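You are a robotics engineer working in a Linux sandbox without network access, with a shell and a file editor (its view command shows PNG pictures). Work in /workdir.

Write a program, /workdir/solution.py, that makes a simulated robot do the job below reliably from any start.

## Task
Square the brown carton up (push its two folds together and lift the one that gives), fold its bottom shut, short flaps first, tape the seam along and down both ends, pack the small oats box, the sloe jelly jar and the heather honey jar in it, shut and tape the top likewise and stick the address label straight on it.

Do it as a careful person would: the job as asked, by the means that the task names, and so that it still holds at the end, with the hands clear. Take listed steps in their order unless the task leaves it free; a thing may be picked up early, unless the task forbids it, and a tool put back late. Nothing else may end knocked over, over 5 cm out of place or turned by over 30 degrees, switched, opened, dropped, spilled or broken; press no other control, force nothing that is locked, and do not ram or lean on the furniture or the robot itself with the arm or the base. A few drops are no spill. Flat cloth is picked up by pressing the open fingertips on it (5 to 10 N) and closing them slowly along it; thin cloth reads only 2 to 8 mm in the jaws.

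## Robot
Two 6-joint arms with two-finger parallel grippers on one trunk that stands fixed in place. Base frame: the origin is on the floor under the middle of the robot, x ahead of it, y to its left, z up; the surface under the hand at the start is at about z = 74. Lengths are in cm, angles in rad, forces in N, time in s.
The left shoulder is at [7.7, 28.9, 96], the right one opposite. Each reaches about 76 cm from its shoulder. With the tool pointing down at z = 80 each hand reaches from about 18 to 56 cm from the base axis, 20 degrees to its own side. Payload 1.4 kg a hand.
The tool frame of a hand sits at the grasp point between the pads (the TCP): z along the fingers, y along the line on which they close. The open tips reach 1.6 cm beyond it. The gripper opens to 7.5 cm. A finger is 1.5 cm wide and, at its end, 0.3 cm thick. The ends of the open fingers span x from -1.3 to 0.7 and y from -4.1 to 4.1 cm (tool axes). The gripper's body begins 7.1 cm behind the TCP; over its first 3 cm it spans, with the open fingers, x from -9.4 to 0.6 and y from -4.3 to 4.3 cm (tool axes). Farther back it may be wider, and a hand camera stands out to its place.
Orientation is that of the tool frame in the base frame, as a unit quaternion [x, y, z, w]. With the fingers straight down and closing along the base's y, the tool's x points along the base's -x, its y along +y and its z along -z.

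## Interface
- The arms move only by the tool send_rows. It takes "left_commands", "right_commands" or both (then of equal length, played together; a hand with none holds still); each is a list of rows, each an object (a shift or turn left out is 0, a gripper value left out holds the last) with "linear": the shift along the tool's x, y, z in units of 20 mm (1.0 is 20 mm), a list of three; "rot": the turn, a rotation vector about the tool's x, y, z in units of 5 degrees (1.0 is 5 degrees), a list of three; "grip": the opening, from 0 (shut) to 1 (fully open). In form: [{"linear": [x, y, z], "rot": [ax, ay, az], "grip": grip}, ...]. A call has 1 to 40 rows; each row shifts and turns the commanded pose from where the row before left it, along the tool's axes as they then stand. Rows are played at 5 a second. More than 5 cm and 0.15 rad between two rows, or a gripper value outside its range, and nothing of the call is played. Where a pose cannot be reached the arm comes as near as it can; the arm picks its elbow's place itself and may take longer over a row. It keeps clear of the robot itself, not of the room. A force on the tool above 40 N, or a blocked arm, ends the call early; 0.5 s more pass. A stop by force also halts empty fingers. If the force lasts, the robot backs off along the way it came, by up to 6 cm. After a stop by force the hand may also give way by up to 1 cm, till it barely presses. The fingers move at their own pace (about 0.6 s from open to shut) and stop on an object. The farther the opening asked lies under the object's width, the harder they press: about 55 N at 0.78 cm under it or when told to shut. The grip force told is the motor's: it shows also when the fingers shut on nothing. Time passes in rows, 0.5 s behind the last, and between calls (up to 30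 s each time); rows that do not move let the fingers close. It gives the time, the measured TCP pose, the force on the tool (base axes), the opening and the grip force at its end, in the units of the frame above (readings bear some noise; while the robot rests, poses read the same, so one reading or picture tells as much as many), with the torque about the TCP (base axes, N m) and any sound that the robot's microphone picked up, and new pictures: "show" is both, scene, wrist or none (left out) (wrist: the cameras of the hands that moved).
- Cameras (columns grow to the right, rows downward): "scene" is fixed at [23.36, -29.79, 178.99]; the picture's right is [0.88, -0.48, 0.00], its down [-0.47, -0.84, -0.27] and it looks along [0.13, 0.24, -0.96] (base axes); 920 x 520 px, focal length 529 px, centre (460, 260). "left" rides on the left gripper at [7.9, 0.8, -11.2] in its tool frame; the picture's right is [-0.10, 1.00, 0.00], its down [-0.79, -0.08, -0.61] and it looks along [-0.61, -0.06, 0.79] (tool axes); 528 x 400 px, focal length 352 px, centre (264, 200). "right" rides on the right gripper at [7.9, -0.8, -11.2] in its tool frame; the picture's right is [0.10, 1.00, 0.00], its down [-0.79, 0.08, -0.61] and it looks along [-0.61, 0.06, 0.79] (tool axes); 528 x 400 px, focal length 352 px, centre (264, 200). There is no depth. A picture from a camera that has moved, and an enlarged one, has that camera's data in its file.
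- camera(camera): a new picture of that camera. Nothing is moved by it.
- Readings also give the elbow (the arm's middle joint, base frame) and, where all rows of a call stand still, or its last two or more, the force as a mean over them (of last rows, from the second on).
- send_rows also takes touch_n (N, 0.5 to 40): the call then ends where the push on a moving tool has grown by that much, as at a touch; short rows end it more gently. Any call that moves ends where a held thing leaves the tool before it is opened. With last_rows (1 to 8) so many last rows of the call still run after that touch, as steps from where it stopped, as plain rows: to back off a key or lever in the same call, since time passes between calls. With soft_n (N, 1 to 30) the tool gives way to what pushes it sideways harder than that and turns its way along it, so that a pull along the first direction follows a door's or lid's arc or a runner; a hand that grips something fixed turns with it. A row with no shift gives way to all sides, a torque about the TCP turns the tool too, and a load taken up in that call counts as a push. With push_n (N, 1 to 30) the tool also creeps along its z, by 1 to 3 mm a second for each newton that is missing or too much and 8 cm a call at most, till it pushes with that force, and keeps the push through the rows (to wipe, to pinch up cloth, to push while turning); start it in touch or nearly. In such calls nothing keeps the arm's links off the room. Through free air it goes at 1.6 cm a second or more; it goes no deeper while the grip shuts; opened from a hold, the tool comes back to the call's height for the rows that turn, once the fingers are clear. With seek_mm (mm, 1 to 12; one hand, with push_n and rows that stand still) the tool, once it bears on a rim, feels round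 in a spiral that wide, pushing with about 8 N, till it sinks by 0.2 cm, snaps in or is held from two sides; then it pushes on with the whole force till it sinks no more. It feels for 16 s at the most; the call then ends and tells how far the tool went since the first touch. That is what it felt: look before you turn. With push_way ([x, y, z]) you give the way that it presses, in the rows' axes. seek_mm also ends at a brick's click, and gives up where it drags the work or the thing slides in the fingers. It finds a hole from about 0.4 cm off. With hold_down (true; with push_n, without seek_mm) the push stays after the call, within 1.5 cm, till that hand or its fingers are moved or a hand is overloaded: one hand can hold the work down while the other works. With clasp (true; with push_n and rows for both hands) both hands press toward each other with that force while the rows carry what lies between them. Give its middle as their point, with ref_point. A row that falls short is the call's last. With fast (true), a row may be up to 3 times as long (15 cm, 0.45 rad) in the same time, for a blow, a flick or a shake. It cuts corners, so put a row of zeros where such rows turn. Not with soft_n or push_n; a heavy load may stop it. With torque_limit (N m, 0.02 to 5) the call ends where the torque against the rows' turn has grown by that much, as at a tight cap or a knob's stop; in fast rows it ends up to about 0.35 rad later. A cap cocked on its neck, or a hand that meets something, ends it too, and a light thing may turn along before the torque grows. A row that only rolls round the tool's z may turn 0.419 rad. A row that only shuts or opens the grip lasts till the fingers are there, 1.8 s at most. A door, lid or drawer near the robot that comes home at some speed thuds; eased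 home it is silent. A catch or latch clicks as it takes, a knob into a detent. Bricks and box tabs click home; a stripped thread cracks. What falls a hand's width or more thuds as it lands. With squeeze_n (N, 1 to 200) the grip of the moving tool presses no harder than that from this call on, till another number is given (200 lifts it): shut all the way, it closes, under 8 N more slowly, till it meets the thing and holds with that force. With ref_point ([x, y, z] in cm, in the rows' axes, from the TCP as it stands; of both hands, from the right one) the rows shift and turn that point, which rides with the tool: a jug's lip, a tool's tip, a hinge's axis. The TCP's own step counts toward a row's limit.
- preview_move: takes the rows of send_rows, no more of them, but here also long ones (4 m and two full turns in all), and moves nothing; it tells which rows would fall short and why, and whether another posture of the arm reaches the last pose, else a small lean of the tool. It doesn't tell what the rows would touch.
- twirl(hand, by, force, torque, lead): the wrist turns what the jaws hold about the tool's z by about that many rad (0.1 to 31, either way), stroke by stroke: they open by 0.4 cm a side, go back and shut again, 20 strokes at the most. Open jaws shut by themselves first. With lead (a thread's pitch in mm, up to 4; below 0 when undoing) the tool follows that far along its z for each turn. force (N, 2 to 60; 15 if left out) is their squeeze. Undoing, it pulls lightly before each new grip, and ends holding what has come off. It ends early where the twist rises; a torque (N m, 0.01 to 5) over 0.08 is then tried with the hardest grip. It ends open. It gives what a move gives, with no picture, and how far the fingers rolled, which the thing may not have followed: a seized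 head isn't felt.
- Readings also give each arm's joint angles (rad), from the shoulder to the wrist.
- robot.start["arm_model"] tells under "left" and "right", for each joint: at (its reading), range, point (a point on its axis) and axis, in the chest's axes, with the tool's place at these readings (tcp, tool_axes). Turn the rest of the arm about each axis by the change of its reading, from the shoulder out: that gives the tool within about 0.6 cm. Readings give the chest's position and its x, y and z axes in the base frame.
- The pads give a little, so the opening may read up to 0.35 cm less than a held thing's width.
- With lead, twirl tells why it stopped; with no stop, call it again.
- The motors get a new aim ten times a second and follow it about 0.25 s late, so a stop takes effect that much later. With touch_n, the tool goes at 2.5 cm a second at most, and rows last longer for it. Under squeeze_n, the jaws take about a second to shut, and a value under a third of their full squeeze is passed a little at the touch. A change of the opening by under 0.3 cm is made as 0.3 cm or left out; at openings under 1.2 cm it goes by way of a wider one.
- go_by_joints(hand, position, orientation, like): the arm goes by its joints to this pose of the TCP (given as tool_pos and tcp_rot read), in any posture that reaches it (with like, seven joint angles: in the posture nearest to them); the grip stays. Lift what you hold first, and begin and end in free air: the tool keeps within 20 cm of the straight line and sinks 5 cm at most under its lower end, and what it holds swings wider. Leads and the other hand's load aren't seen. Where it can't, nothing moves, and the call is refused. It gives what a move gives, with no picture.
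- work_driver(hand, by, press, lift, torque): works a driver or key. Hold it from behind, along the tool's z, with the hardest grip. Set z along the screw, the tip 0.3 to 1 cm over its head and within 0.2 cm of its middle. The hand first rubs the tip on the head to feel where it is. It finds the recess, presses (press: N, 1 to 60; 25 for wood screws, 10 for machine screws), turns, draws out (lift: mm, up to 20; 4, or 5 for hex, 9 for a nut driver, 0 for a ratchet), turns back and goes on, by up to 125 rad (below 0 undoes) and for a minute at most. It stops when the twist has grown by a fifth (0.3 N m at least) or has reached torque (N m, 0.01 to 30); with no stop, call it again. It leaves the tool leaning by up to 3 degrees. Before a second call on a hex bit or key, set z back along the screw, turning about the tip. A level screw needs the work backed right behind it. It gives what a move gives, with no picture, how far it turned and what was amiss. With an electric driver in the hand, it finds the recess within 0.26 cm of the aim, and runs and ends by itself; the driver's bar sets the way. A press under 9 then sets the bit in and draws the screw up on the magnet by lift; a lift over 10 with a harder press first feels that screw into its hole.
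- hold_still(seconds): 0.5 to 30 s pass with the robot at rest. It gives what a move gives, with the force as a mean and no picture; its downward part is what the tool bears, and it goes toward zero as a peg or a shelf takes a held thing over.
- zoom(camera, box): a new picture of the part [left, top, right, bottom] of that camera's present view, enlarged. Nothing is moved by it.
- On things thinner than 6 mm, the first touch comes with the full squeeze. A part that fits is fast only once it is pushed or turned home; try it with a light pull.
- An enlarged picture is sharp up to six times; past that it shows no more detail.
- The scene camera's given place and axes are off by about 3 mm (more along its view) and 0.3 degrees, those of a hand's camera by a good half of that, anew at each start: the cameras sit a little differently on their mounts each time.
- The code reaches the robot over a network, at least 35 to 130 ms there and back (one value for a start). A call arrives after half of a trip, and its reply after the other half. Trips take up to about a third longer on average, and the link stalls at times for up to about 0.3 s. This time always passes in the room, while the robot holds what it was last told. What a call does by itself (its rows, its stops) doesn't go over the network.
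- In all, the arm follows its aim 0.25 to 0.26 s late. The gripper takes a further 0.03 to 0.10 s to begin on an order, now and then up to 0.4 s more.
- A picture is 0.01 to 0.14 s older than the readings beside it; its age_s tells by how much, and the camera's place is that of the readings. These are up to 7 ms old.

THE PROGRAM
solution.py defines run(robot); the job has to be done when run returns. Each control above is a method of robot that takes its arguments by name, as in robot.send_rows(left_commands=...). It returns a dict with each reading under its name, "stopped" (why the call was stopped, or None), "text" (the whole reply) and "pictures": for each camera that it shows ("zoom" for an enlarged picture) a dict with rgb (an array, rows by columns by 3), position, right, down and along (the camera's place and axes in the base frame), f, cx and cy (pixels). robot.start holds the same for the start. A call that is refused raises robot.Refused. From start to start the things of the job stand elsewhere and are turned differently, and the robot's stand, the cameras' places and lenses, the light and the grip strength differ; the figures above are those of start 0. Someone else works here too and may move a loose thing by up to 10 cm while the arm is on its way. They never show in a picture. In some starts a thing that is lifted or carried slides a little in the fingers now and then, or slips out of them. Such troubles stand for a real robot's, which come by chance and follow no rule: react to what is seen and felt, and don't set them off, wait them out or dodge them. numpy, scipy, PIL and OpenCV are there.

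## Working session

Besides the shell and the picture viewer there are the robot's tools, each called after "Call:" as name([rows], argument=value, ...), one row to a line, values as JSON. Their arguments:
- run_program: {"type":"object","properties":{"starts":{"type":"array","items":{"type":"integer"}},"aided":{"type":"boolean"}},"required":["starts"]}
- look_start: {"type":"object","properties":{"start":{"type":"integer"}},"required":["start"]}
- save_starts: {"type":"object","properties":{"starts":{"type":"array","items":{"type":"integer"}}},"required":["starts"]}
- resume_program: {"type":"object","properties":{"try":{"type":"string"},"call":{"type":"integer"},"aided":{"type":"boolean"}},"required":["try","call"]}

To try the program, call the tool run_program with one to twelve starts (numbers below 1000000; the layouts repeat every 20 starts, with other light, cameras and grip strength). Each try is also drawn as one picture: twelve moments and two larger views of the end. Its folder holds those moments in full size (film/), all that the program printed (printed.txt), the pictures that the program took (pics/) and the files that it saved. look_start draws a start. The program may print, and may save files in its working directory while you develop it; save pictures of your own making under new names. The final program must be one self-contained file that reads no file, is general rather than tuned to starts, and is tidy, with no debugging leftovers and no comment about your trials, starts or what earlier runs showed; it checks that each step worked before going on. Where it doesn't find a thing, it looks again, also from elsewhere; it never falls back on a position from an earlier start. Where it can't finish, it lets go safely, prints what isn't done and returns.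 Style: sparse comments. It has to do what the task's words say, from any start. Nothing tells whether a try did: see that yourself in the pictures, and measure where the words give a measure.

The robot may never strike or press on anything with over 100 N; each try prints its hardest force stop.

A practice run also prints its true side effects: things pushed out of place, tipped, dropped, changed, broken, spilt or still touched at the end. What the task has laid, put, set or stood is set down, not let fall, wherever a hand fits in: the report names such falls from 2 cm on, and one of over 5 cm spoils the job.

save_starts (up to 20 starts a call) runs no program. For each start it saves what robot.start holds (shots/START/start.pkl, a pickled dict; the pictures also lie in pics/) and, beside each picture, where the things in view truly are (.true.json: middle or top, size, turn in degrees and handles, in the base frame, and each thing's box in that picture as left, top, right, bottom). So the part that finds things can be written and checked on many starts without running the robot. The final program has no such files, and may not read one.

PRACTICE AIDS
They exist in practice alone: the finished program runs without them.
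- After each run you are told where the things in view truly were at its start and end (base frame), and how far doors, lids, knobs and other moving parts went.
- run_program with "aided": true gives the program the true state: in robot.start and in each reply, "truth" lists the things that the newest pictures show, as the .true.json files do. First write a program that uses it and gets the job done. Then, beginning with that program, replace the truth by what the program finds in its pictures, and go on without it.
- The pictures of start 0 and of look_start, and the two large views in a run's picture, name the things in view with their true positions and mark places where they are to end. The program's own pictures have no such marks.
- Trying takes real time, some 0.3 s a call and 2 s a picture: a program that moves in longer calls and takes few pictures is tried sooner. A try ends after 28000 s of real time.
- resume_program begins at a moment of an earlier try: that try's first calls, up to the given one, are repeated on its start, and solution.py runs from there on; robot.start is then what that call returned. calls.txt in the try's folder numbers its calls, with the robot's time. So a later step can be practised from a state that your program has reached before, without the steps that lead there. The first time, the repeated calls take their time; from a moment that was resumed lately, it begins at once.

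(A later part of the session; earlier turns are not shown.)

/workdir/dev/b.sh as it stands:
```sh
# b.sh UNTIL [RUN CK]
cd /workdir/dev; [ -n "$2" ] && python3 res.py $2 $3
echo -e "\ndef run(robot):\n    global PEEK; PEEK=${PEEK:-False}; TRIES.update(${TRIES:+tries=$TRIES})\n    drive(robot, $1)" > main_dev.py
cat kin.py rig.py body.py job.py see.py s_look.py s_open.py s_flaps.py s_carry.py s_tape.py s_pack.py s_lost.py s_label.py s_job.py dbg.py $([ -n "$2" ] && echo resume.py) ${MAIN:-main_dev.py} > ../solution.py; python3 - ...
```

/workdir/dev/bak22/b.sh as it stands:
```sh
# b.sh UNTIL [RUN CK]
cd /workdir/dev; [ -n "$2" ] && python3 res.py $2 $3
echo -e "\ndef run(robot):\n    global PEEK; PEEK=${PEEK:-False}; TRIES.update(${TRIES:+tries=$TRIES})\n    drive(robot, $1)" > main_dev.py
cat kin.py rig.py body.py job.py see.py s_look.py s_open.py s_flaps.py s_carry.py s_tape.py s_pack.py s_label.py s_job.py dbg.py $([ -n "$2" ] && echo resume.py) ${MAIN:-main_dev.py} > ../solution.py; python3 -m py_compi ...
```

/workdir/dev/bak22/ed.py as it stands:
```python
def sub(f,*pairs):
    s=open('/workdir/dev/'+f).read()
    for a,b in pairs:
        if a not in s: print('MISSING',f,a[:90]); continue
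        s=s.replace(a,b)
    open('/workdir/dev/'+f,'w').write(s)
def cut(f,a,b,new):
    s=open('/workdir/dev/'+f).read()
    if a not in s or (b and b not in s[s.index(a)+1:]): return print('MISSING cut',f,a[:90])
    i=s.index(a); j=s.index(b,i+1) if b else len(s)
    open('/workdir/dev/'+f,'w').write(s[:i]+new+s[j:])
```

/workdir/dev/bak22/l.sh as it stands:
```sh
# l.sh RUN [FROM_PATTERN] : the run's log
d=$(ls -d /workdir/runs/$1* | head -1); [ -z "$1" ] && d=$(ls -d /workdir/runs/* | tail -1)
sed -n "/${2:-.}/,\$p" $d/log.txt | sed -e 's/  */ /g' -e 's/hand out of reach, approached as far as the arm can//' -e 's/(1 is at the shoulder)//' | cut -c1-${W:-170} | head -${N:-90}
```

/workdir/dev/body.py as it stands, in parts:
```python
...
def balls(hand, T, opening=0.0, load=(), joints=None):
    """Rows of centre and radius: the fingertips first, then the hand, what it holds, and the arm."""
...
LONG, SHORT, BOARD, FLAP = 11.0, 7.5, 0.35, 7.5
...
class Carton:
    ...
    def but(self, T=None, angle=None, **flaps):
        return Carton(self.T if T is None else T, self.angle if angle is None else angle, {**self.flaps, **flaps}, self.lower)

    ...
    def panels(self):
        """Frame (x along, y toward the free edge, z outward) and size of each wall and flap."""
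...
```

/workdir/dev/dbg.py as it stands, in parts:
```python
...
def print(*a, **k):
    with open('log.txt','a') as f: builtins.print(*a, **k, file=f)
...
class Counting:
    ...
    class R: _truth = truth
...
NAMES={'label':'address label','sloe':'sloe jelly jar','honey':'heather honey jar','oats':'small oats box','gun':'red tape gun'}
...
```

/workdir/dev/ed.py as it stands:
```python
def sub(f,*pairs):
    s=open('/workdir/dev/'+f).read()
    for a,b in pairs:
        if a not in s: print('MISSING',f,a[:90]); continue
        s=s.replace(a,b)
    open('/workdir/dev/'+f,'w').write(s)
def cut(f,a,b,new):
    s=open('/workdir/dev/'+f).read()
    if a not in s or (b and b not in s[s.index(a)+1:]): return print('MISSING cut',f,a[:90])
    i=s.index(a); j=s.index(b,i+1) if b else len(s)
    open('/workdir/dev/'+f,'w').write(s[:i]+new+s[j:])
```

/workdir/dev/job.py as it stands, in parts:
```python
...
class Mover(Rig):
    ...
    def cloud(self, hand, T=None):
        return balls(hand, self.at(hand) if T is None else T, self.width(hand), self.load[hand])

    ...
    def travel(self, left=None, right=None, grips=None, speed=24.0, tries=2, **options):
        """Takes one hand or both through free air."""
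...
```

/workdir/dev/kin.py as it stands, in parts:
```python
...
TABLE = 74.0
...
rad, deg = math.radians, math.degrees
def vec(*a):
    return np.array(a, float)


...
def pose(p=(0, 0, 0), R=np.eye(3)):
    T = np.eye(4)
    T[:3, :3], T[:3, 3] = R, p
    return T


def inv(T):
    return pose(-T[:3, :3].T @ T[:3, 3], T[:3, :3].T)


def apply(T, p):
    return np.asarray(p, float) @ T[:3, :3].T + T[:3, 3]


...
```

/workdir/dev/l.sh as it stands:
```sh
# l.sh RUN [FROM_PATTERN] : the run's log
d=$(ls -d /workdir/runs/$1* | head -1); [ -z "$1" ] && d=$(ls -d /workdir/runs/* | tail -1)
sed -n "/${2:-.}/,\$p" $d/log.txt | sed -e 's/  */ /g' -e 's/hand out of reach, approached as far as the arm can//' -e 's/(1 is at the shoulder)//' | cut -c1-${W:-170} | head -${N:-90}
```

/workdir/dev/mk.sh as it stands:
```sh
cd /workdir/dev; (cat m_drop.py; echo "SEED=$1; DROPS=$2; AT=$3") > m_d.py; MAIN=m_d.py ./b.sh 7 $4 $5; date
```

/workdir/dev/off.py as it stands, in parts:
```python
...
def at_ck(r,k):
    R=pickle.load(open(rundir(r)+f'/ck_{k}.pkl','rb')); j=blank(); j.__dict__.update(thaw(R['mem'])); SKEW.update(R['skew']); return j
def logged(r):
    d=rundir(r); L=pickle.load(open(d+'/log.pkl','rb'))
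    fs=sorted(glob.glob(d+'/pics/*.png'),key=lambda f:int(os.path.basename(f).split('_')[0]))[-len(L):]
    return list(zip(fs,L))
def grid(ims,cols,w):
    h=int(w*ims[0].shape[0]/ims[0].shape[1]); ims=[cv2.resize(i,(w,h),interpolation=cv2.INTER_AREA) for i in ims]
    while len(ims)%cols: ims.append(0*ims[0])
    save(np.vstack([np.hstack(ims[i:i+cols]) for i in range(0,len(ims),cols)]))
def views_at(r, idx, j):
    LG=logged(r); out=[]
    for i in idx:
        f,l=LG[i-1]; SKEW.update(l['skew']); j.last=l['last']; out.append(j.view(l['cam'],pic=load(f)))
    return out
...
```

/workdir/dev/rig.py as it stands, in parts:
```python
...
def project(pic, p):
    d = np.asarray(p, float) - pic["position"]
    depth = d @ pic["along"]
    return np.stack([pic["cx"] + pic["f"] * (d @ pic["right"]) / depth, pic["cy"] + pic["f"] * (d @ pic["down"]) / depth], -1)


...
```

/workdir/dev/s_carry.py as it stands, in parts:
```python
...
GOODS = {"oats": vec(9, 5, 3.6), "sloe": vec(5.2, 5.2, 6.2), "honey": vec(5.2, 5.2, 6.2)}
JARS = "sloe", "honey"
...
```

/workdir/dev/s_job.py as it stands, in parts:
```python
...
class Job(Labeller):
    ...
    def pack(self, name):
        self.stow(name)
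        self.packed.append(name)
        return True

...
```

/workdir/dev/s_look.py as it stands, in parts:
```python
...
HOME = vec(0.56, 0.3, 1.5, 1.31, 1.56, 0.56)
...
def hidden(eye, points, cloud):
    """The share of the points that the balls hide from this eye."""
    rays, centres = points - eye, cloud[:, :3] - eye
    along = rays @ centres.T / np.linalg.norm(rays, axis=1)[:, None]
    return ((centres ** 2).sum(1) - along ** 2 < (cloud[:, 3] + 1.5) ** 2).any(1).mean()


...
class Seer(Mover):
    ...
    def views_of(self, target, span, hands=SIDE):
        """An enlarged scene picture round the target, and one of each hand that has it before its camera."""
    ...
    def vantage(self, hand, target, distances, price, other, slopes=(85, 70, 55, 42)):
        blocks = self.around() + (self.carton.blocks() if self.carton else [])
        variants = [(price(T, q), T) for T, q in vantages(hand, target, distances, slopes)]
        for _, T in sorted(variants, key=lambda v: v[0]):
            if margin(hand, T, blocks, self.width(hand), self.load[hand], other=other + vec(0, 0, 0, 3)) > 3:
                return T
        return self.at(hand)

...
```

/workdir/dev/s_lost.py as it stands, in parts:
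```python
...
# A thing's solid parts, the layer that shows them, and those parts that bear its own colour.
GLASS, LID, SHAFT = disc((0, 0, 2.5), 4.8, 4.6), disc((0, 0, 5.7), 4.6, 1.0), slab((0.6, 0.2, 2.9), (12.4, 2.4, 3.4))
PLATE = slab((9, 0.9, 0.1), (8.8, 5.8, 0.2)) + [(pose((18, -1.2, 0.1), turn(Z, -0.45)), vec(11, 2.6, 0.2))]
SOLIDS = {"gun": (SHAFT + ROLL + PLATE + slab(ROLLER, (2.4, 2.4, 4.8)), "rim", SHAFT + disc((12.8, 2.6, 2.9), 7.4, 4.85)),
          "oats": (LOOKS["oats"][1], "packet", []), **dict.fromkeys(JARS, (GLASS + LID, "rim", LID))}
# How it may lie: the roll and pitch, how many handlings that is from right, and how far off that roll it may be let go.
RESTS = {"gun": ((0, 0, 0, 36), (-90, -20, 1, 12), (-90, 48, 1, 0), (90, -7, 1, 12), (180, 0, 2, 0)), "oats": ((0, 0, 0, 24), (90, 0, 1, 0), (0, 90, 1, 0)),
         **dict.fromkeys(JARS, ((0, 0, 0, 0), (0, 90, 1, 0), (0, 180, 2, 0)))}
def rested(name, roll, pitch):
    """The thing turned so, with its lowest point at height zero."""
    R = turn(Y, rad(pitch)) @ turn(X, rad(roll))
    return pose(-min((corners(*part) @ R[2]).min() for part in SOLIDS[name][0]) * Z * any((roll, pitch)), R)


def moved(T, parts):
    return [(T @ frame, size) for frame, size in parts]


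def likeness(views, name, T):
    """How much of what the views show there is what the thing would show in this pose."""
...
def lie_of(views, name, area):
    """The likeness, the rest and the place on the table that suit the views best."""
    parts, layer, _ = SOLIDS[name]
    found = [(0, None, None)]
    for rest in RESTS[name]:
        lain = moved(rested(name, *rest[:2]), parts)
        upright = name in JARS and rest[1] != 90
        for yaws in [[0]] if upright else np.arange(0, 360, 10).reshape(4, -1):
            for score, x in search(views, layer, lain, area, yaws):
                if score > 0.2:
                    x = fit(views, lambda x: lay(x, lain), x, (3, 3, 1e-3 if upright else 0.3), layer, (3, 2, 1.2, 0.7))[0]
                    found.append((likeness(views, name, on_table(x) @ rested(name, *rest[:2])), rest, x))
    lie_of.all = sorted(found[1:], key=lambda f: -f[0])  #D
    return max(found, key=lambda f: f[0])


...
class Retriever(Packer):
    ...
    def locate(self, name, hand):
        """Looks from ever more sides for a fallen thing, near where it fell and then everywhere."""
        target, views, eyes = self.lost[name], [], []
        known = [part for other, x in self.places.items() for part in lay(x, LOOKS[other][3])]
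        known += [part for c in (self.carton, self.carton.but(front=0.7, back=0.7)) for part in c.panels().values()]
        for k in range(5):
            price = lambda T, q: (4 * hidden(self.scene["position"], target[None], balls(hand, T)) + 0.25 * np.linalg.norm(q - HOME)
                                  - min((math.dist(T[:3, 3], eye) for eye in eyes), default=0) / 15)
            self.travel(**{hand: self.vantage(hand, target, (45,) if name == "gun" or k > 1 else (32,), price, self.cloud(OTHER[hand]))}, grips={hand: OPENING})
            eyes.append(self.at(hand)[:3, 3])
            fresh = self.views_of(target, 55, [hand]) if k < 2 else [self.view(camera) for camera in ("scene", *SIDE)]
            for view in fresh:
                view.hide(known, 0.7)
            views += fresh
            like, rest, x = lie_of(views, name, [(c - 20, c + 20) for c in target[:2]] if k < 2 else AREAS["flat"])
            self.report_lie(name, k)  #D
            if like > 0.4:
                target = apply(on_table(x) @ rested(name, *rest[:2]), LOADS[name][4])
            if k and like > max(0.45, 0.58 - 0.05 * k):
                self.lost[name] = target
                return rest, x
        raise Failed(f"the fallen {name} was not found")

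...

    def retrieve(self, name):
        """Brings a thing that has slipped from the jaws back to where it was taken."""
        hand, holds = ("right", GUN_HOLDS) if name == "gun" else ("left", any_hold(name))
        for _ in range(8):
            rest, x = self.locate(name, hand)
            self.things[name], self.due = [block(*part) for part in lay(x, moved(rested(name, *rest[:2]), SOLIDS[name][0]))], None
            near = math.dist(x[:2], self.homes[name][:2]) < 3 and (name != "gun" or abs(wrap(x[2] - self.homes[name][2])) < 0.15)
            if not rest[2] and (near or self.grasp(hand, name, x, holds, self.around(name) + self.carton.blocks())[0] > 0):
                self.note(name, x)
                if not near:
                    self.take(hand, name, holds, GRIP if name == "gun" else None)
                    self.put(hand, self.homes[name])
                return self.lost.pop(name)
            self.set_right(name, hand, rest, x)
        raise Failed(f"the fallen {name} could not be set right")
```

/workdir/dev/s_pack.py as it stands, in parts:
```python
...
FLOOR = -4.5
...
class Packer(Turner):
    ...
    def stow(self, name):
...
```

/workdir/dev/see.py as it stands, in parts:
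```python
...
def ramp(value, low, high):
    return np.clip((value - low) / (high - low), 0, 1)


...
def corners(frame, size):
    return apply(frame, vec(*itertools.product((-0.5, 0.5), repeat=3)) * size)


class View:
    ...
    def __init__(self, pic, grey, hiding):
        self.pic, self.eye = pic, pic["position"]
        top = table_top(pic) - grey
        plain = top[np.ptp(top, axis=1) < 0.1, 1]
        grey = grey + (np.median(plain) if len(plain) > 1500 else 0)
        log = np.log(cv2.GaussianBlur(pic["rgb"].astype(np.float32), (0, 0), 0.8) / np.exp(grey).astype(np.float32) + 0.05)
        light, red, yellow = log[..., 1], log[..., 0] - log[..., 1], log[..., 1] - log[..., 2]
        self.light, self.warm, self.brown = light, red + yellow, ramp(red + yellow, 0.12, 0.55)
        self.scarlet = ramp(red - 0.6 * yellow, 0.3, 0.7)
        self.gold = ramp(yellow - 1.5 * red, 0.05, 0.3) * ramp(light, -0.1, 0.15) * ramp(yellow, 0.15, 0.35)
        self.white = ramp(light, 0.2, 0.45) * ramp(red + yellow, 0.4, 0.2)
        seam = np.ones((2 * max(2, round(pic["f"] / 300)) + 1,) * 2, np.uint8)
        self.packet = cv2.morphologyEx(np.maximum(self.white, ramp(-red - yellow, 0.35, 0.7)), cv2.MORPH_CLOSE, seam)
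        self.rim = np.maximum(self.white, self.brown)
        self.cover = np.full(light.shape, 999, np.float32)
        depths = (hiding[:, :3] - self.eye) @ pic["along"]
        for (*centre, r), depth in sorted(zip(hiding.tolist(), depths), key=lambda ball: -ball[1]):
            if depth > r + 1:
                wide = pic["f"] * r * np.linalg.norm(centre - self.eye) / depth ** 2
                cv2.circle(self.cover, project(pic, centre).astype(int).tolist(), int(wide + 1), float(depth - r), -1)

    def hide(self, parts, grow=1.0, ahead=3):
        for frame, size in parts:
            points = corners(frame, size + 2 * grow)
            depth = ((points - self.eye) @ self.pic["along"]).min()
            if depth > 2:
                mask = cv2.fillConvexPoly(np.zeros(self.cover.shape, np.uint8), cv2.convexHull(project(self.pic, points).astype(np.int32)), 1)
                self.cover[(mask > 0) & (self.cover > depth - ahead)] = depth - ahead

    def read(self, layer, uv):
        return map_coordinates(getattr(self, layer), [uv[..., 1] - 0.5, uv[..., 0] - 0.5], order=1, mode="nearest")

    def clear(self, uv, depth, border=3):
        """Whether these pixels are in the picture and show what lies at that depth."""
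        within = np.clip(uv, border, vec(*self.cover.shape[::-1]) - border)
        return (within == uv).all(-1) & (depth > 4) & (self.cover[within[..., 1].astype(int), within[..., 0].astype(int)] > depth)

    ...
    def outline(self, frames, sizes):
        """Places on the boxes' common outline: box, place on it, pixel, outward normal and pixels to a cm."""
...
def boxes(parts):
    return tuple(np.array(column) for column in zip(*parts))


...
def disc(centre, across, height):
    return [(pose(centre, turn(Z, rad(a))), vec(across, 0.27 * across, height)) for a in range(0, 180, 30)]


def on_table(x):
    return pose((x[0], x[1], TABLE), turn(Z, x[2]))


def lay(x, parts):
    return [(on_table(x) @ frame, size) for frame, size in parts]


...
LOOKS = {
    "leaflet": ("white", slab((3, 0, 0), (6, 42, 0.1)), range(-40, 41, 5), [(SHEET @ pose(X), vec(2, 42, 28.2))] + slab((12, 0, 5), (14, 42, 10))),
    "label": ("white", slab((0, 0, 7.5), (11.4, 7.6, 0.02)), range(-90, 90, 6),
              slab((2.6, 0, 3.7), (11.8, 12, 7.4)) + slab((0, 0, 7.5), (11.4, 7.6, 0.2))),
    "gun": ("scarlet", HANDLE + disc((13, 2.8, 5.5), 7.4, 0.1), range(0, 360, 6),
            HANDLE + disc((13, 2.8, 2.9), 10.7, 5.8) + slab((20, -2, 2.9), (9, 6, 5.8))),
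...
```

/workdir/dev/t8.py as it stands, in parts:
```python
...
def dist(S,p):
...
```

```bash
cd /workdir/dev; N=70 W=200 ./l.sh 159 noth | sed 's/ | [^|]* TRUE/ TRUE/'
```

```text
== nothing () t327
 lie#2 k0 0.54 (180, 0) [ 44.8 -63.3] 125 | 0.39 (0, 0) [ 49.5 -58.6] 132 TRUE [ 45.4 -63.6 76.1] yaw125.0 tilt176
 lie#4 k1 0.59 (180, 0) [ 44.7 -63.8] 124 | 0.40 (0, 0) [ 45.3 -63.1] 105 TRUE [ 45.4 -63.6 76.1] yaw125.0 tilt176
 set right gun (180, 0, 2, 0) 2.5 hold [-0. 0. 1.] [ 1. -0. 0.] down [ 46.8 -47.5 90.8] [-0.74 -0.67 0. ] 180 tool z [-0. -1. 0.]
 ! stop 347.2 ["rightan: row 10 (row 10: the arm can't take that pose from this posture; short by 1.2 cm and 0.035 rad)"]
 anchored right 0.9 None
 ! tight way 0.3 ('right', 'reach:1.3')
 finer [-0.3 0.01 -0.01] 0.66
 [363.6] gripped | r [ 43.3 -61.7 77.3] e[ 0.1 -0.1 0.5] r0.7 F[ 1 -1 2] w2.17
 ! tight way 0.6 ('right', 'reach:1.3')
 lie#7 k0 0.59 (-90, 48) [ 47.2 -47.3] 179 | 0.35 (90, -7) [ 56. -55.3] 344 TRUE [ 47.8 -50.1 90.8] yaw177.0 tilt90
 lie#9 k1 0.58 (-90, 48) [ 47.3 -47.4] 178 | 0.23 (180, 0) [ 49.5 -58.1] 149 TRUE [ 47.8 -50.1 90.8] yaw177.0 tilt90
 set right gun (-90, 48, 1, 0) 2.4 hold [0.26 0.97 0. ] [ 1. -0.3 0. ] down [ 29. -49.6 76.8] [ 0. -0.41 0.91] -15 tool z [ 0.48 0.79 -0.39]
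 finer [ 0.05 0.02 -0. ] 0.67
 [413.2] gripped | r [ 44.5 -50.2 88.6] e[ 0.1 -0.3 0.7] r0.8 F[ 0 -1 2] w3.39
 lie#12 k0 0.79 (0, 0) [ 29.4 -48.9] 340 | 0.53 (90, -7) [ 29.3 -45.9] 353 TRUE [ 29.8 -48.5 76.9] yaw-22.0 tilt0
 lie#14 k1 0.78 (0, 0) [ 29.5 -49. ] 340 | 0.52 (90, -7) [ 29.6 -45.8] -8 TRUE [ 29.8 -48.5 76.9] yaw-22.0 tilt0
 set right gun (0, 0, 0, 36) 2.8 hold [ 0.26 0. -0.97] [-1. 0. -0.3] down [ 29.8 -54.3 74. ] [0. 0. 1.] 15 tool z [ 0.25 0.07 -0.97]
 finer [-0.29 0.04 0. ] 0.56
 [462.8] gripped | r [ 31.6 -49.6 77.3] e[-0.1 0. 0.2] r0.3 F[-1 0 1] w2.17
 ! tight way 0.3 ('right', 'b(40,-50):-7.1')
 lie#17 k0 0.77 (0, 0) [ 30.3 -54.5] 376 | 0.51 (180, 0) [ 30.8 -55.1] 42 TRUE [ 30.4 -54.1 76.9] yaw14.0 tilt0
 lie#19 k1 0.73 (0, 0) [ 30.3 -54.4] 15 | 0.48 (180, 0) [ 30.3 -54.1] 36 TRUE [ 30.4 -54.1 76.9] yaw14.0 tilt0
#### drop gun -90 55 3 real 217
 take gun 2.0
 found gun k0 0.67 true[ 30.4 -54.1 76.9] yaw14.0 tilt0 err[-0.5 -0. ] 1
 [501.6] gripped | r [ 34.3 -53.1 76.1] e[ 0.1 -0.5 0.8] r1.1 F[-1 0 5] w2.17
== nothing () t520
 lie#23 k0 0.72 (-90, 48) [ 42.9 -48.6] 80 | 0.42 (90, -7) [ 46.7 -29.8] 256 TRUE [ 40.6 -48. 90.8] yaw76.0 tilt90
 lie#25 k1 0.67 (-90, 48) [ 43.2 -48.4] 81 | 0.41 (90, -7) [ 46.9 -29.6] 256 TRUE [ 40.6 -48. 90.8] yaw76.0 tilt90
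 set right gun (-90, 48, 1, 0) 3.2 hold [ 0.26 0. -0.97] [1. 0. 0.3] down [ 30. -54.2 74. ] [0. 0. 1.] 15 tool z [ 0.25 0.07 -0.97]
 finer [-0. -0.26 -0. ] 0.2
 [549.9] gripped | r [ 40. -45.8 88.3] e[-0.1 0. 0.3] r0.1 F[ 0 -1 2] w2.17
 ! tight way 0.6 ('right', 'b(40,-50):-7.0')
 lie#28 k0 0.76 (0, 0) [ 30.6 -54.7] 377 | 0.49 (180, 0) [ 30.9 -55.2] 42 TRUE [ 30.7 -54.3 76.9] yaw15.0 tilt0
 lie#30 k1 0.76 (0, 0) [ 30.7 -54.7] 376 | 0.49 (180, 0) [ 30.4 -54. ] 35 TRUE [ 30.7 -54.3 76.9] yaw15.0 tilt0
```

```bash
cd /workdir/dev; ./mk.sh 3 "[('sloe',0,75,5),('honey',0,-70,5),('oats',70,0,4),('oats',0,70,3)]" "{'right':(42,-50),'left':(37,13)}" 148_start126 6
```

```text
148_start126 call 176
built
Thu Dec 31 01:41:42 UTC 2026
```

Call:
resume_program(try="148_start126", call=176, aided=true)

```text
start 126: the program ran to its end; ended at 317 s after 36 calls; force stops 0; side effects: parcel jam was dropped, not set down; sloe jelly jar was let fall 6 cm into its place; picture: runs/160_start126/film.png
truly, at the start (base frame, cm): brown carton middle [29.2, -5.2, 74.2], turned -91.0 degrees; small oats box middle [39.5, 27.8, 75.8], turned 75.0 degrees; brown carton inside top [24.8, -5.1, 81.8], turned -91.0 degrees; sloe jelly jar middle [32.4, 11.3, 77.1], turned 141.0 degrees; heather honey jar middle [23.5, 15.5, 77.1], turned -40.0 degrees; address label middle [55.0, 18.5, 81.5], turned -126.0 degrees; brown carton left wall middle [29.3, -1.7, 74.8], turned to 2.0 degrees (shut 90.0, open 0.0); brown carton left bottom flap middle [20.8, -1.6, 74.8], turned to 0.0 degrees (shut 90.0, open 0.0); brown carton front bottom flap middle [20.4, -5.1, 74.2], turned to 0.0 degrees (shut 90.0, open 0.0); brown carton back wall middle [29.1, -20.2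, 75.1], turned to 178.0 degrees (shut 90.0, open 0.0); brown carton left top flap middle [37.8, -1.8, 74.8], turned to 0.0 degrees (shut 90.0, open 0.0); brown carton front top flap middle [38.1, -5.3, 74.2], turned to 0.0 degrees (shut 90.0, open 0.0); brown carton back bottom flap middle [20.2, -20.1, 75.1], turned to 0.0 degrees (shut 90.0, open 0.0); brown carton back top flap middle [38.0, -20.3, 75.1], turned to 0.0 degrees (shut 90.0, open 0.0); label feeder middle [57.1, 16.9, 77.7], turned -126.0 degrees
truly, at the end (base frame, cm): brown carton middle [31.3, -15.2, 86.6], turned -74.0 degrees; small oats box middle [39.5, 27.8, 75.8], turned 75.0 degrees; brown carton inside top [38.7, -13.2, 91.1], turned -74.0 degrees; sloe jelly jar middle [37.4, 12.7, 76.6], turned -58.0 degrees; heather honey jar middle [23.5, 15.5, 77.1], turned -40.0 degrees; address label middle [55.0, 18.5, 81.5], turned -126.0 degrees; brown carton front bottom flap middle [31.3, -15.3, 95.5], turned to -0.1 degrees (shut 90.0, open 0.0); brown carton right bottom flap middle [40.7, -20.2, 91.4], turned to 89.5 degrees (shut 90.0, open 0.0); brown carton right wall middle [41.7, -23.9, 86.6], turned to 90.2 degrees (shut 90.0, open 0.0); brown carton left bottom flap middle [36.7, -6.0, 91.3], turned to 90.1 degrees (shut 90.0, open 0.0); brown carton left wall middle [35.7, -2.4, 86.6], turned to 90.2 degrees (shut 90.0, open 0.0); brown carton back bottom flap middle [46.1, -11.1, 95.5], turned to 0.6 degrees (shut 90.0, open 0.0); brown carton front top flap middle [31.3, -15.2, 77.8], turned to 0.4 degrees (shut 90.0, open 0.0); brown carton left top flap middle [35.7, -2.4, 78.2], turned to -0.0 degrees (shut 90.0, open 0.0); brown carton back wall middle [46.1, -11.0, 86.6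], turned to 89.8 degrees (shut 90.0, open 0.0); red tape gun middle [38.7, -50.3, 76.9], turned 18.0 degrees
truly, parts that move: brown carton left wall turns from 90 (shut) to 0 (open) degrees: 2 at the start, 2 to 90.3 on the way, 90.2 at the end; brown carton left bottom flap turns from 90 (shut) to 0 (open) degrees: 0 at the start, 0 to 90.1 on the way, 90.1 at the end; brown carton front bottom flap turns from 90 (shut) to 0 (open) degrees: 0 at the start, -0.1 to 0 on the way, -0.1 at the end; brown carton back wall turns from 90 (shut) to 0 (open) degrees: 178 at the start, 89.7 to 178 on the way, 89.8 at the end; brown carton left top flap turns from 90 (shut) to 0 (open) degrees: 0 at the start, 0 to 0 on the way, -0 at the end; brown carton front top flap turns from 90 (shut) to 0 (open) degrees: 0 at the start, 0 to 0.4 on the way, 0.4 at the end; brown carton back bottom flap turns from 90 (shut) to 0 (open) degrees: 0 at the start, 0 to 0.6 on the way, 0.6 at the end; brown carton back top flap turns from 90 (shut) to 0 (open) degrees: 0 at the start, 0 to 0.9 on the way, 0.9 at the end
FAILED the fallen sloe was not found
```

```bash
cd /workdir/dev; N=90 W=200 ./l.sh 160 drop | sed 's/ | [^|]* TRUE/ TRUE/'
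```

```text
#### drop sloe 0 75 5 real 0
 take sloe 2.0
 found sloe k0 0.74 true[28.4 25.1 77.1] yaw151.0 tilt0 err[-0.4 -0.1] 0
 [255.4] gripped | l [27.3 25.2 79.1] e[ 0.1 -0. 0.1] r0.2 F[-1 0 0] w5.00
 ! tight way 1.2 ('left', 'b(35,-1):0.7')
 ! stop 274.0 ["left n: row 2 (row 2: the arm would meet the robot's body; short by 0.4 cm and 0.0 rad)"]
 ! stop 274.7 ["left n: row 1 (row 1: the arm would meet the robot's body; short by 1.7 cm and 0.017 rad)"]
 anchored left 0.1 None
 ! tight way 0.6 ('left', 'stand:0.8') ('right', 'j3:2.1')
== nothing () t289
 lie#4 k0 0.39 (0, 90) [40.5 12.8] 206 | 0.25 (0, 0) [33.2 10.4] -0 TRUE [37.4 12.7 76.6] yaw-58.0 tilt90
 lie#6 k1 0.40 (0, 90) [40.1 12.4] 196 | 0.29 (0, 180) [43.3 32.7] 0 TRUE [37.4 12.7 76.6] yaw-58.0 tilt90
 lie#9 k2 0.42 (0, 90) [40. 12.3] 189 | 0.21 (0, 0) [36.5 11.6] -0 TRUE [37.4 12.7 76.6] yaw-58.0 tilt90
 lie#12 k3 0.43 (0, 90) [40.2 12.5] 191 | 0.21 (0, 0) [36.4 11.6] -0 TRUE [37.4 12.7 76.6] yaw-58.0 tilt90
 lie#15 k4 0.43 (0, 90) [40.1 12.5] 196 | 0.21 (0, 0) [36.4 11.6] 0 TRUE [37.4 12.7 76.6] yaw-58.0 tilt90
FAILED the fallen sloe was not found
```

```bash
cd /workdir/dev; cat > t28.py <<'EOF'
exec(open('off.py').read())
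r,name=sys.argv[1:3]; idx=[int(a) for a in sys.argv[3:]]
j=at_ck(r,30); j.robot=type('R',(),{'start':None}); j.scene['rgb']=np.zeros((520,920,3),np.uint8); j.places.pop(name,None)
LG=logged(r); views=views_at(r,idx,j)
t=[t for i in idx for t in LG[i-1][1]['truth'] if t['name']==NAMES[name]][0]; print(t['centre'],t['yaw'],t['tilt'])
known = [part for other, x in j.places.items() for part in lay(x, LOOKS[other][3]) if math.dist(x[:2],t['centre'][:2])>3]+[part for c in (j.carton, j.carton.but(front=0.7, back=0.7)) for part in c.panels().values()]
for v in views: v.hide(known,0.7)
like,rest,x=lie_of(views,name,[(c-20,c+20) for c in t['centre'][:2]])
for l,r_,x_ in lie_of.all[:5]: print(round(l,2),r_,x_[:2].round(1),round(deg(x_[2])))
parts=lay(x,moved(rested(name,*rest[:2]),SOLIDS[name][0])); ims=[]
for layer in (None,SOLIDS[name][1],LOOKS[name][0]):
  for v in views:
    p=v.pic; im=p['rgb'].copy() if layer is None else np.repeat((255*getattr(v,layer)).astype(np.uint8)[...,None],3,2); im[v.cover<900,2]=160
    uv=project(p,t['centre']); h=p['f']*8/((t['centre']-p['position'])@p['along']); M=np.array([[150/h,0,150-uv[0]*150/h],[0,150/h,150-uv[1]*150/h]]); im=cv2.warpAffine(im,M,(300,300))
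    for q in v.outline(*boxes(parts))[2]: cv2.circle(im,(M@np.r_[q,1]).astype(int).tolist(),2,(0,255,0),-1)
    ims.append(im)
grid(ims,len(views),250)
EOF
python3 t28.py 160 sloe 3 4 5 6
```

```text
[37.4, 12.7, 76.6] -58.0 90
0.4 (0, 90, 1, 0) [40.3 12.4] 191
0.38 (0, 90, 1, 0) [39.9 12.1] 188
0.33 (0, 90, 1, 0) [53.  -6.4] 279
0.25 (0, 180, 2, 0) [24.5 31.3] 0
0.23 (0, 90, 1, 0) [55.6 -7. ] 240
```

View /workdir/pics/z.jpg

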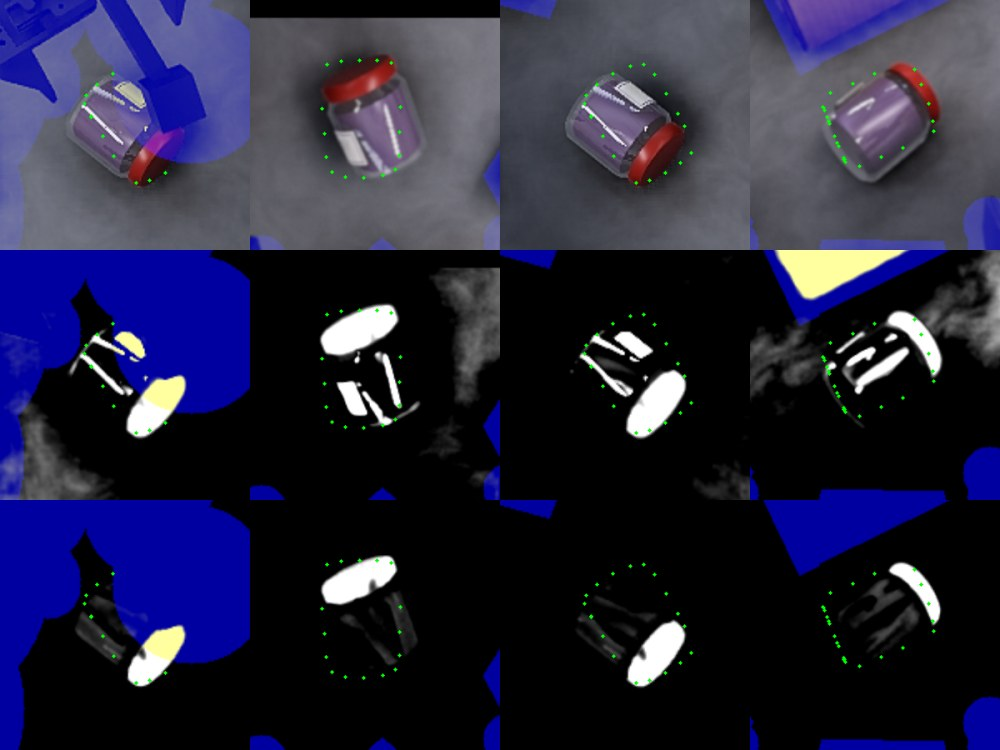

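```bash
cd /workdir/dev; cat > p1.py <<'EOF'
from ed import *
sub('see.py',('''        self.rim = np.maximum(self.white, self.brown)
''','''        self.rim = np.maximum(self.white, self.brown)
        self.filled = cv2.morphologyEx(np.maximum(self.rim, ramp(red - yellow, 0.12, 0.3)), cv2.MORPH_CLOSE, seam)
'''))
sub('s_lost.py',('(GLASS + LID, "rim", LID)','(GLASS + LID, "filled", LID)'),('disc((0, 0, 2.5), 4.8, 4.6)','disc((0, 0, 2.7), 4.5, 4.6)'),
('''    return pose(-min((corners(*part) @ R[2]).min() for part in SOLIDS[name][0]) * Z * any((roll, pitch)), R)''','''    solid = disc((0, 0, 3.1), 5.1, 6.2) if name in JARS else SOLIDS[name][0]
    return pose(-min((corners(*part) @ R[2]).min() for part in solid) * Z, R)'''))
EOF
python3 p1.py; python3 t28.py 160 sloe 3 4 5 6; python3 - <<'EOF'
exec(open('/workdir/dev/off.py').read())
for n in ('gun','sloe','oats'): print([rested(n,*r[:2])[2,3].round(2) for r in RESTS[n]])
EOF
```

```text
[37.4, 12.7, 76.6] -58.0 90
0.69 (0, 90, 1, 0) [39.8 14.1] 208
0.44 (0, 90, 1, 0) [39.7 12.7] 181
0.37 (0, 90, 1, 0) [33.9 10.9] 29
0.35 (0, 90, 1, 0) [33.7 11.2] 382
0.34 (0, 180, 2, 0) [36.6 12.7] 0
[-0.0, 3.59, 16.79, 2.0, 5.3]
[-0.0, 2.55, 6.2]
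[-0.0, 2.5, 4.5]
```

View /workdir/pics/z.jpg

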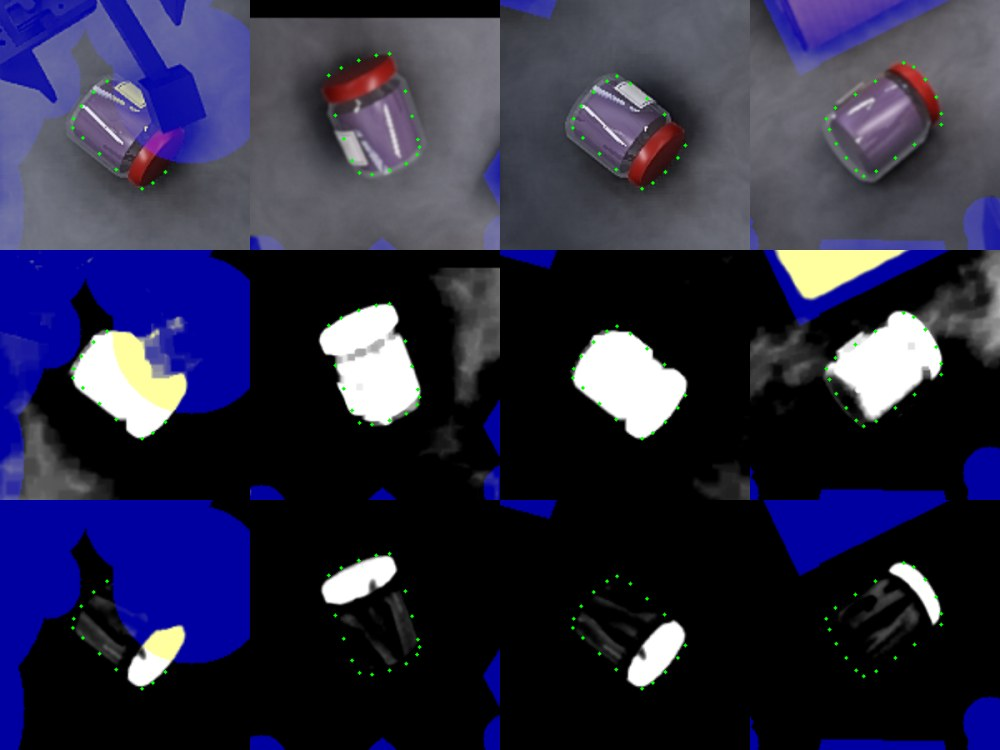

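```bash
cd /workdir/dev; python3 - <<'EOF'
from ed import *
sub('s_lost.py',('reshape(4, -1)','reshape(4 if name == "gun" else 9, -1)'))
EOF
./mk.sh 3 "[('sloe',0,75,3),('honey',0,-70,3),('oats',70,0,3),('oats',0,70,2)]" "{'right':(42,-50),'left':(37,13)}" 148_start126 6
```

```text
148_start126 call 176
built
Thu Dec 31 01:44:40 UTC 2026
```

Call:
resume_program(try="148_start126", call=176, aided=true)

```text
start 126: the program ran to its end; ended at 580 s after 194 calls; force stops 0; side effects: none; picture: runs/161_start126/film.png
truly, at the start (base frame, cm): brown carton middle [29.2, -5.2, 74.2], turned -91.0 degrees; small oats box middle [39.5, 27.8, 75.8], turned 75.0 degrees; brown carton inside top [24.8, -5.1, 81.8], turned -91.0 degrees; sloe jelly jar middle [32.4, 11.3, 77.1], turned 141.0 degrees; heather honey jar middle [23.5, 15.5, 77.1], turned -40.0 degrees; address label middle [55.0, 18.5, 81.5], turned -126.0 degrees; brown carton left wall middle [29.3, -1.7, 74.8], turned to 2.0 degrees (shut 90.0, open 0.0); brown carton left bottom flap middle [20.8, -1.6, 74.8], turned to 0.0 degrees (shut 90.0, open 0.0); brown carton front bottom flap middle [20.4, -5.1, 74.2], turned to 0.0 degrees (shut 90.0, open 0.0); brown carton back wall middle [29.1, -20.2, 75.1], turned to 178.0 degrees (shut 90.0, open 0.0); brown carton left top flap middle [37.8, -1.8, 74.8], turned to 0.0 degrees (shut 90.0, open 0.0); brown carton front top flap middle [38.1, -5.3, 74.2], turned to 0.0 degrees (shut 90.0, open 0.0); brown carton back bottom flap middle [20.2, -20.1, 75.1], turned to 0.0 degrees (shut 90.0, open 0.0); brown carton back top flap middle [38.0, -20.3, 75.1], turned to 0.0 degrees (shut 90.0, open 0.0); label feeder middle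 [57.1, 16.9, 77.7], turned -126.0 degrees
truly, at the end (base frame, cm): brown carton middle [31.4, -15.0, 86.6], turned -75.0 degrees; small oats box middle [39.9, 27.7, 75.8], turned -120.0 degrees; brown carton inside top [38.8, -13.1, 91.1], turned -75.0 degrees; sloe jelly jar middle [28.3, 24.9, 77.1], turned 75.0 degrees; heather honey jar middle [23.3, 15.7, 77.1], turned -49.0 degrees; address label middle [55.0, 18.5, 81.5], turned -126.0 degrees; brown carton front bottom flap middle [31.4, -15.0, 95.5], turned to -0.1 degrees (shut 90.0, open 0.0); brown carton right bottom flap middle [40.8, -20.4, 91.4], turned to 89.5 degrees (shut 90.0, open 0.0); brown carton right wall middle [41.7, -24.1, 86.6], turned to 88.3 degrees (shut 90.0, open 0.0); brown carton back bottom flap middle [46.3, -11.5, 95.5], turned to 0.6 degrees (shut 90.0, open 0.0); brown carton left bottom flap middle [36.9, -6.2, 91.3], turned to 90.0 degrees (shut 90.0, open 0.0); brown carton front top flap middle [31.4, -15.0, 77.8], turned to 0.4 degrees (shut 90.0, open 0.0); brown carton back wall middle [46.3, -11.5, 86.6], turned to 91.7 degrees (shut 90.0, open 0.0); label feeder middle [57.1, 16.9, 77.7], turned -126.0 degrees; brown carton left wall middle [36.0, -2.4, 86.6], turned to 88.3 degrees (shut 90.0, open 0.0); red tape gun middle [38.7, -50.3, 76.9], turned 18.0 degrees
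truly, parts that move: brown carton left wall turns from 90 (shut) to 0 (open) degrees: 2 at the start, 2 to 90.2 on the way, 88.3 at the end; brown carton left bottom flap turns from 90 (shut) to 0 (open) degrees: 0 at the start, 0 to 90.1 on the way, 90 at the end; brown carton front bottom flap turns from 90 (shut) to 0 (open) degrees: 0 at the start, -0.1 to 0 on the way, -0.1 at the end; brown carton back wall turns from 90 (shut) to 0 (open) degrees: 178 at the start, 89.8 to 178 on the way, 91.7 at the end; brown carton left top flap turns from 90 (shut) to 0 (open) degrees: 0 at the start, 0 to 0 on the way, -0 at the end; brown carton front top flap turns from 90 (shut) to 0 (open) degrees: 0 at the start, 0 to 0.4 on the way, 0.4 at the end; brown carton back bottom flap turns from 90 (shut) to 0 (open) degrees: 0 at the start, 0 to 0.6 on the way, 0.6 at the end; brown carton back top flap turns from 90 (shut) to 0 (open) degrees: 0 at the start, 0 to 0.9 on the way, 0.9 at the end
all done
```

```bash
cd /workdir/dev; N=90 W=170 ./l.sh 161 drop | sed 's/ | [^|]* TRUE/ TRUE/' | grep -v "gripped\|^ take\|^ found"
```

```text
#### drop sloe 0 75 3 real 0
 ! tight way 1.2 ('left', 'b(35,-1):0.6')
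 ! stop 274.4 ["left n: row 2 (row 2: the arm would meet the robot's body; short by 0.4 cm and 0.0 rad)"]
 ! stop 275.1 ["left n: row 1 (row 1: the arm would meet the robot's body; short by 1.7 cm and 0.017 rad)"]
 anchored left 0.1 None
== nothing () t286
 lie#4 k0 0.71 (0, 90) [39.8 14.4] 212 | 0.37 (0, 180) [37.3 12.9] -0 TRUE [37.6 12.9 76.6] yaw-58.0 tilt90
 lie#6 k1 0.74 (0, 90) [39.8 14.4] 211 | 0.37 (0, 180) [36.9 12.8] -0 TRUE [37.6 12.9 76.6] yaw-58.0 tilt90
 set right sloe (0, 90, 1, 0) 1.6 hold [ 0.71 0. -0.71] [ 0.7 -0. 0.7] down [28. 25. 74.] [0. 0. 1.] -90 tool z [-0. -0.71 -0.71]
 finer [ 0.08 -0.11 0.01] 0.61
 lie#9 k0 0.52 (0, 0) [28.3 25.5] 0 | 0.39 (0, 90) [31. 29.3] 235 TRUE [28.3 24.9 77.1] yaw75.0 tilt0
 lie#11 k1 0.68 (0, 0) [28.1 25. ] 0 | 0.39 (0, 90) [30.9 29.4] 239 TRUE [28.3 24.9 77.1] yaw75.0 tilt0
#### drop honey 0 -70 3 real 111
== nothing () t362
 lie#15 k0 0.71 (0, 90) [36.7 12.1] 103 | 0.31 (0, 180) [36.3 14.7] 0 TRUE [36.3 15.1 76.6] yaw-165.0 tilt90
 lie#17 k1 0.64 (0, 90) [36.7 12.1] 105 | 0.35 (0, 0) [35.5 16.1] 0 TRUE [36.3 15.1 76.6] yaw-165.0 tilt90
 set right honey (0, 90, 1, 0) 1.6 hold [ 0.71 0. -0.71] [ 0.7 -0. 0.7] down [23.3 15.4 74. ] [0. 0. 1.] 150 tool z [-0.61 0.35 -0.71]
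 finer [0.08 0.04 0. ] 0.61
 lie#20 k0 0.83 (0, 0) [22.9 15.7] -0 | 0.42 (0, 90) [19. 16.7] 348 TRUE [23.3 15.7 77.1] yaw-49.0 tilt0
 lie#22 k1 0.76 (0, 0) [22.9 15.7] 0 | 0.36 (0, 90) [19. 15.8] 0 TRUE [23.3 15.7 77.1] yaw-49.0 tilt0
#### drop oats 70 0 3 real 181
== nothing () t439
 lie#26 k0 0.94 (0, 0) [37.3 13.5] 143 | 0.76 (90, 0) [38. 14.4] 323 TRUE [37.7 13.5 75.8] yaw143.0 tilt0
 lie#28 k1 0.93 (0, 0) [37.3 13.5] 143 | 0.76 (90, 0) [38.5 14.7] 313 TRUE [37.7 13.5 75.8] yaw143.0 tilt0
 in hand oats [-0.33 -0.01 0.4 ] [-0. 0.5 -0. ] 0.73
#### drop oats 0 70 2 real 242
== nothing () t499
 lie#37 k0 0.76 (0, 90) [39.3 14.4] 97 | 0.68 (0, 0) [40.9 17.4] 193 TRUE [39.3 16.2 78.5] yaw180.0 tilt90
 lie#39 k1 0.83 (0, 90) [38.7 18. ] 277 | 0.53 (90, 0) [40.8 18.2] 367 TRUE [39.3 16.2 78.5] yaw180.0 tilt90
 set right oats (0, 90, 1, 0) -1.6 hold [0.87 0. 0.5 ] [-0.5 0. 0.9] down [40.9 33.2 78.5] [-1. 0. 0.] 180 tool z [-0.5 0. -0.87]
 finer [ 0.09 -0.26 -0. ] 0.82
 lie#42 k0 0.53 (0, 0) [42.1 34.3] 23 | 0.53 (0, 90) [41.3 33.4] 180 TRUE [39.7 33.3 78.5] yaw-152.0 tilt90
 lie#44 k1 0.69 (0, 90) [37.6 33.4] -0 | 0.48 (90, 0) [39.1 31.3] 120 TRUE [39.7 33.3 78.5] yaw-152.0 tilt90
 set right oats (0, 90, 1, 0) 0.8 hold [ 0.71 0. -0.71] [-0.7 0. -0.7] down [39.1 27.2 74. ] [0. 0. 1.] 60 tool z [ 0.35 0.61 -0.71]
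 finer [ 0.04 -0.2 -0. ] 0.82
 lie#47 k0 0.67 (0, 0) [39.5 27.7] 61 | 0.56 (90, 0) [37.5 28.1] 69 TRUE [39.9 27.7 75.8] yaw-120.0 tilt0
 lie#49 k1 0.81 (0, 0) [39.5 27.7] 239 | 0.69 (90, 0) [37.3 28.9] 61 TRUE [39.9 27.7 75.8] yaw-120.0 tilt0
```

```bash
cd /workdir/dev; cat > t29.py <<'EOF'
exec(open('off.py').read())
for d in sorted(glob.glob('/workdir/runs/148_*'))[:12]:
    r=os.path.basename(d)
    if not os.path.exists(d+'/ck_16.pkl'): continue
    LG=logged(r); s=r
    for k in (12,13,14,15):
        j=at_ck(r,k); t0=j.last['time']; j.robot=type('R',(),{'start':None}); j.scene['rgb']=np.zeros((520,920,3),np.uint8)
        i=next(i for i,(f,l) in enumerate(LG,1) if l['cam']=='scene' and l['last']['time']>=t0-(0.6 if k==12 else 0) and (k in(12,15) or abs(l['left'][0,3]-j.carton.o[0])+abs(l['left'][1,3]-j.carton.o[1])>0))
        v=views_at(r,[i],j)[0]; c=j.carton
        P=apply(c.T, vec(*itertools.product(np.arange(-10, 10.1, .5), np.arange(-6.5, 6.6, .5), [FLOOR + 3]))); uv=project(v.pic,P); ok=v.clear(uv,(P-v.eye)@v.pic['along'])
        s+=f' | {k} ({ok.mean():.1f}) '+' '.join(f"{((v.read(LOOKS[n][0],uv)>0.6)*ok).sum()/4:.0f}" for n in GOODS)
    print(s)
EOF
python3 t29.py
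```

```text
148_start129 | 12 (1.0) 0 0 0 | 13 (1.0) 43 0 0 | 14 (1.0) 38 20 0 | 15 (0.1) 0 0 0
148_start130 | 12 (1.0) 0 0 0 | 13 (1.0) 45 0 0 | 14 (1.0) 24 15 0 | 15 (0.7) 0 15 10
148_start131 | 12 (1.0) 0 0 0 | 13 (0.0) 0 0 0 | 14 (0.2) 0 0 0 | 15 (0.4) 2 17 0
148_start132 | 12 (0.9) 0 0 0 | 13 (0.3) 24 0 0 | 14 (0.8) 44 2 0 | 15 (0.2) 0 13 0
148_start133 | 12 (1.0) 0 0 0 | 13 (0.9) 50 0 0 | 14 (0.0) 0 0 0 | 15 (0.6) 16 18 1
148_start134 | 12 (0.9) 0 0 0 | 13 (0.9) 0 0 0 | 14 (0.8) 0 0 0 | 15 (0.9) 0 0 7
148_start135 | 12 (0.9) 0 0 0 | 13 (0.8) 38 0 0 | 14 (0.7) 22 2 0 | 15 (0.3) 0 14 1
148_start137 | 12 (1.0) 0 0 0 | 13 (0.0) 0 0 0 | 14 (0.2) 6 0 0 | 15 (0.7) 21 19 9
148_start140 | 12 (1.0) 0 0 0 | 13 (0.0) 0 0 0 | 14 (0.6) 23 1 0 | 15 (0.2) 0 9 1
148_start144 | 12 (1.0) 0 0 0 | 13 (1.0) 49 0 0 | 14 (1.0) 50 18 0 | 15 (0.5) 0 16 0
```

```bash
cd /workdir/dev; cat > p1.py <<'EOF'
from ed import *
sub('s_lost.py',('''    def retrieve(self, name):
        """Brings a thing that has slipped from the jaws back to where it was taken."""
''','''    def fell_in(self, name):
        """Whether one of the goods, having slipped over the open carton, shows in it."""
        c = self.carton
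        if c.o[2] > TABLE + 9 or c.u[2] < 0.5 or (np.abs(apply(inv(c.T), self.lost[name])[:2]) > (LONG + 5, SHORT + 5)).any():
            return False
        inside = apply(c.T, vec(*itertools.product(np.arange(-10, 10.1, 0.5), np.arange(-6.5, 6.6, 0.5), [FLOOR + 3])))
        price = lambda T, q: 4 * hidden(self.scene["position"], inside[::20], balls("left", T)) + 0.25 * np.linalg.norm(q - HOME)
        self.travel(left=self.vantage("left", c.o, (30, 36), price, self.cloud("right"), (85, 70)))
        for view in self.views_of(c.o, 30, ["left"]):
            uv = project(view.pic, inside)
            if np.sum((view.read(LOOKS[name][0], uv) > 0.4) & view.clear(uv, (inside - view.eye) @ view.pic["along"])) > 8:
                return True
        return False

    def retrieve(self, name):
        """Brings a thing that has slipped from the jaws back to where it was taken."""
        if name in GOODS and self.fell_in(name):
            print('   fell in', name)  #D
            self.packed.append(name)
            return self.lost.pop(name), self.things.pop(name)
'''),
('''                    found.append((likeness(views, name, on_table(x) @ rested(name, *rest[:2])), rest, x))''','''                    found.append((likeness(views, name, on_table(x) @ rested(name, *rest[:2])) - 0.015 * rest[2], rest, x))'''))
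sub('s_job.py',('''        self.stow(name)
        self.packed.append(name)
''','''        if name not in self.packed:
            self.stow(name)
            self.packed.append(name)
'''))
EOF
python3 p1.py; cat > final.sh <<'EOF'
cd /workdir/dev
cat kin.py rig.py body.py job.py see.py s_look.py s_open.py s_flaps.py s_carry.py s_tape.py s_pack.py s_lost.py s_label.py s_job.py s_main.py | grep -v '#D$' > ../solution.py
python3 -m py_compile ../solution.py && python3 lint.py ../solution.py x && wc ../solution.py && cp ../solution.py final_$(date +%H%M).py
EOF
chmod +x final.sh; ./final.sh; grep -n "print(\|PEEK\|show(" ../solution.py; awk 'length>150' ../solution.py | wc -l; head -20 ../solution.py
```

```text
unused room raking
unused cost raking
unused doubt look
unused doubt find
unused share calibrate
unused doubt calibrate
unused room drag
unused C push_open
unused room stand_up
unused room spread
unused room shear
unused room pinch
unused room fold_long
unused room hold_shut
unused room take
unused room spin
unused worth set_right
never used: ['__dict__', 'filled', 'gold', 'packet', 'run', 'scarlet']
  2491  17677 133746 ../solution.py
716:def footprint(parts, yaw, cell, n):
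735:        inside = footprint(parts, yaw, cell, n)
737:        scores.append((mean(inside, 0.7) - mean((away > cell) & (away <= cell + ring) & (footprint(blind, yaw, cell, n) == 0), 0.3))[n:-n, n:-n])
2488:            print(f"Could not {what}: {error}.")
2489:            print("Not done:", "; ".join(step[0] for step in steps[k:]))
2491:    print("Done.")
28
import itertools
import math
import re
import numpy as np
import cv2
from scipy.ndimage import correlate1d, map_coordinates
from scipy.optimize import least_squares
from scipy.spatial.transform import Rotation

TABLE = 74.0
X, Y, Z = np.eye(3)
rad, deg = math.radians, math.degrees


def vec(*a):
    return np.array(a, float)


def unit(v):
    v = np.asarray(v, float)
```

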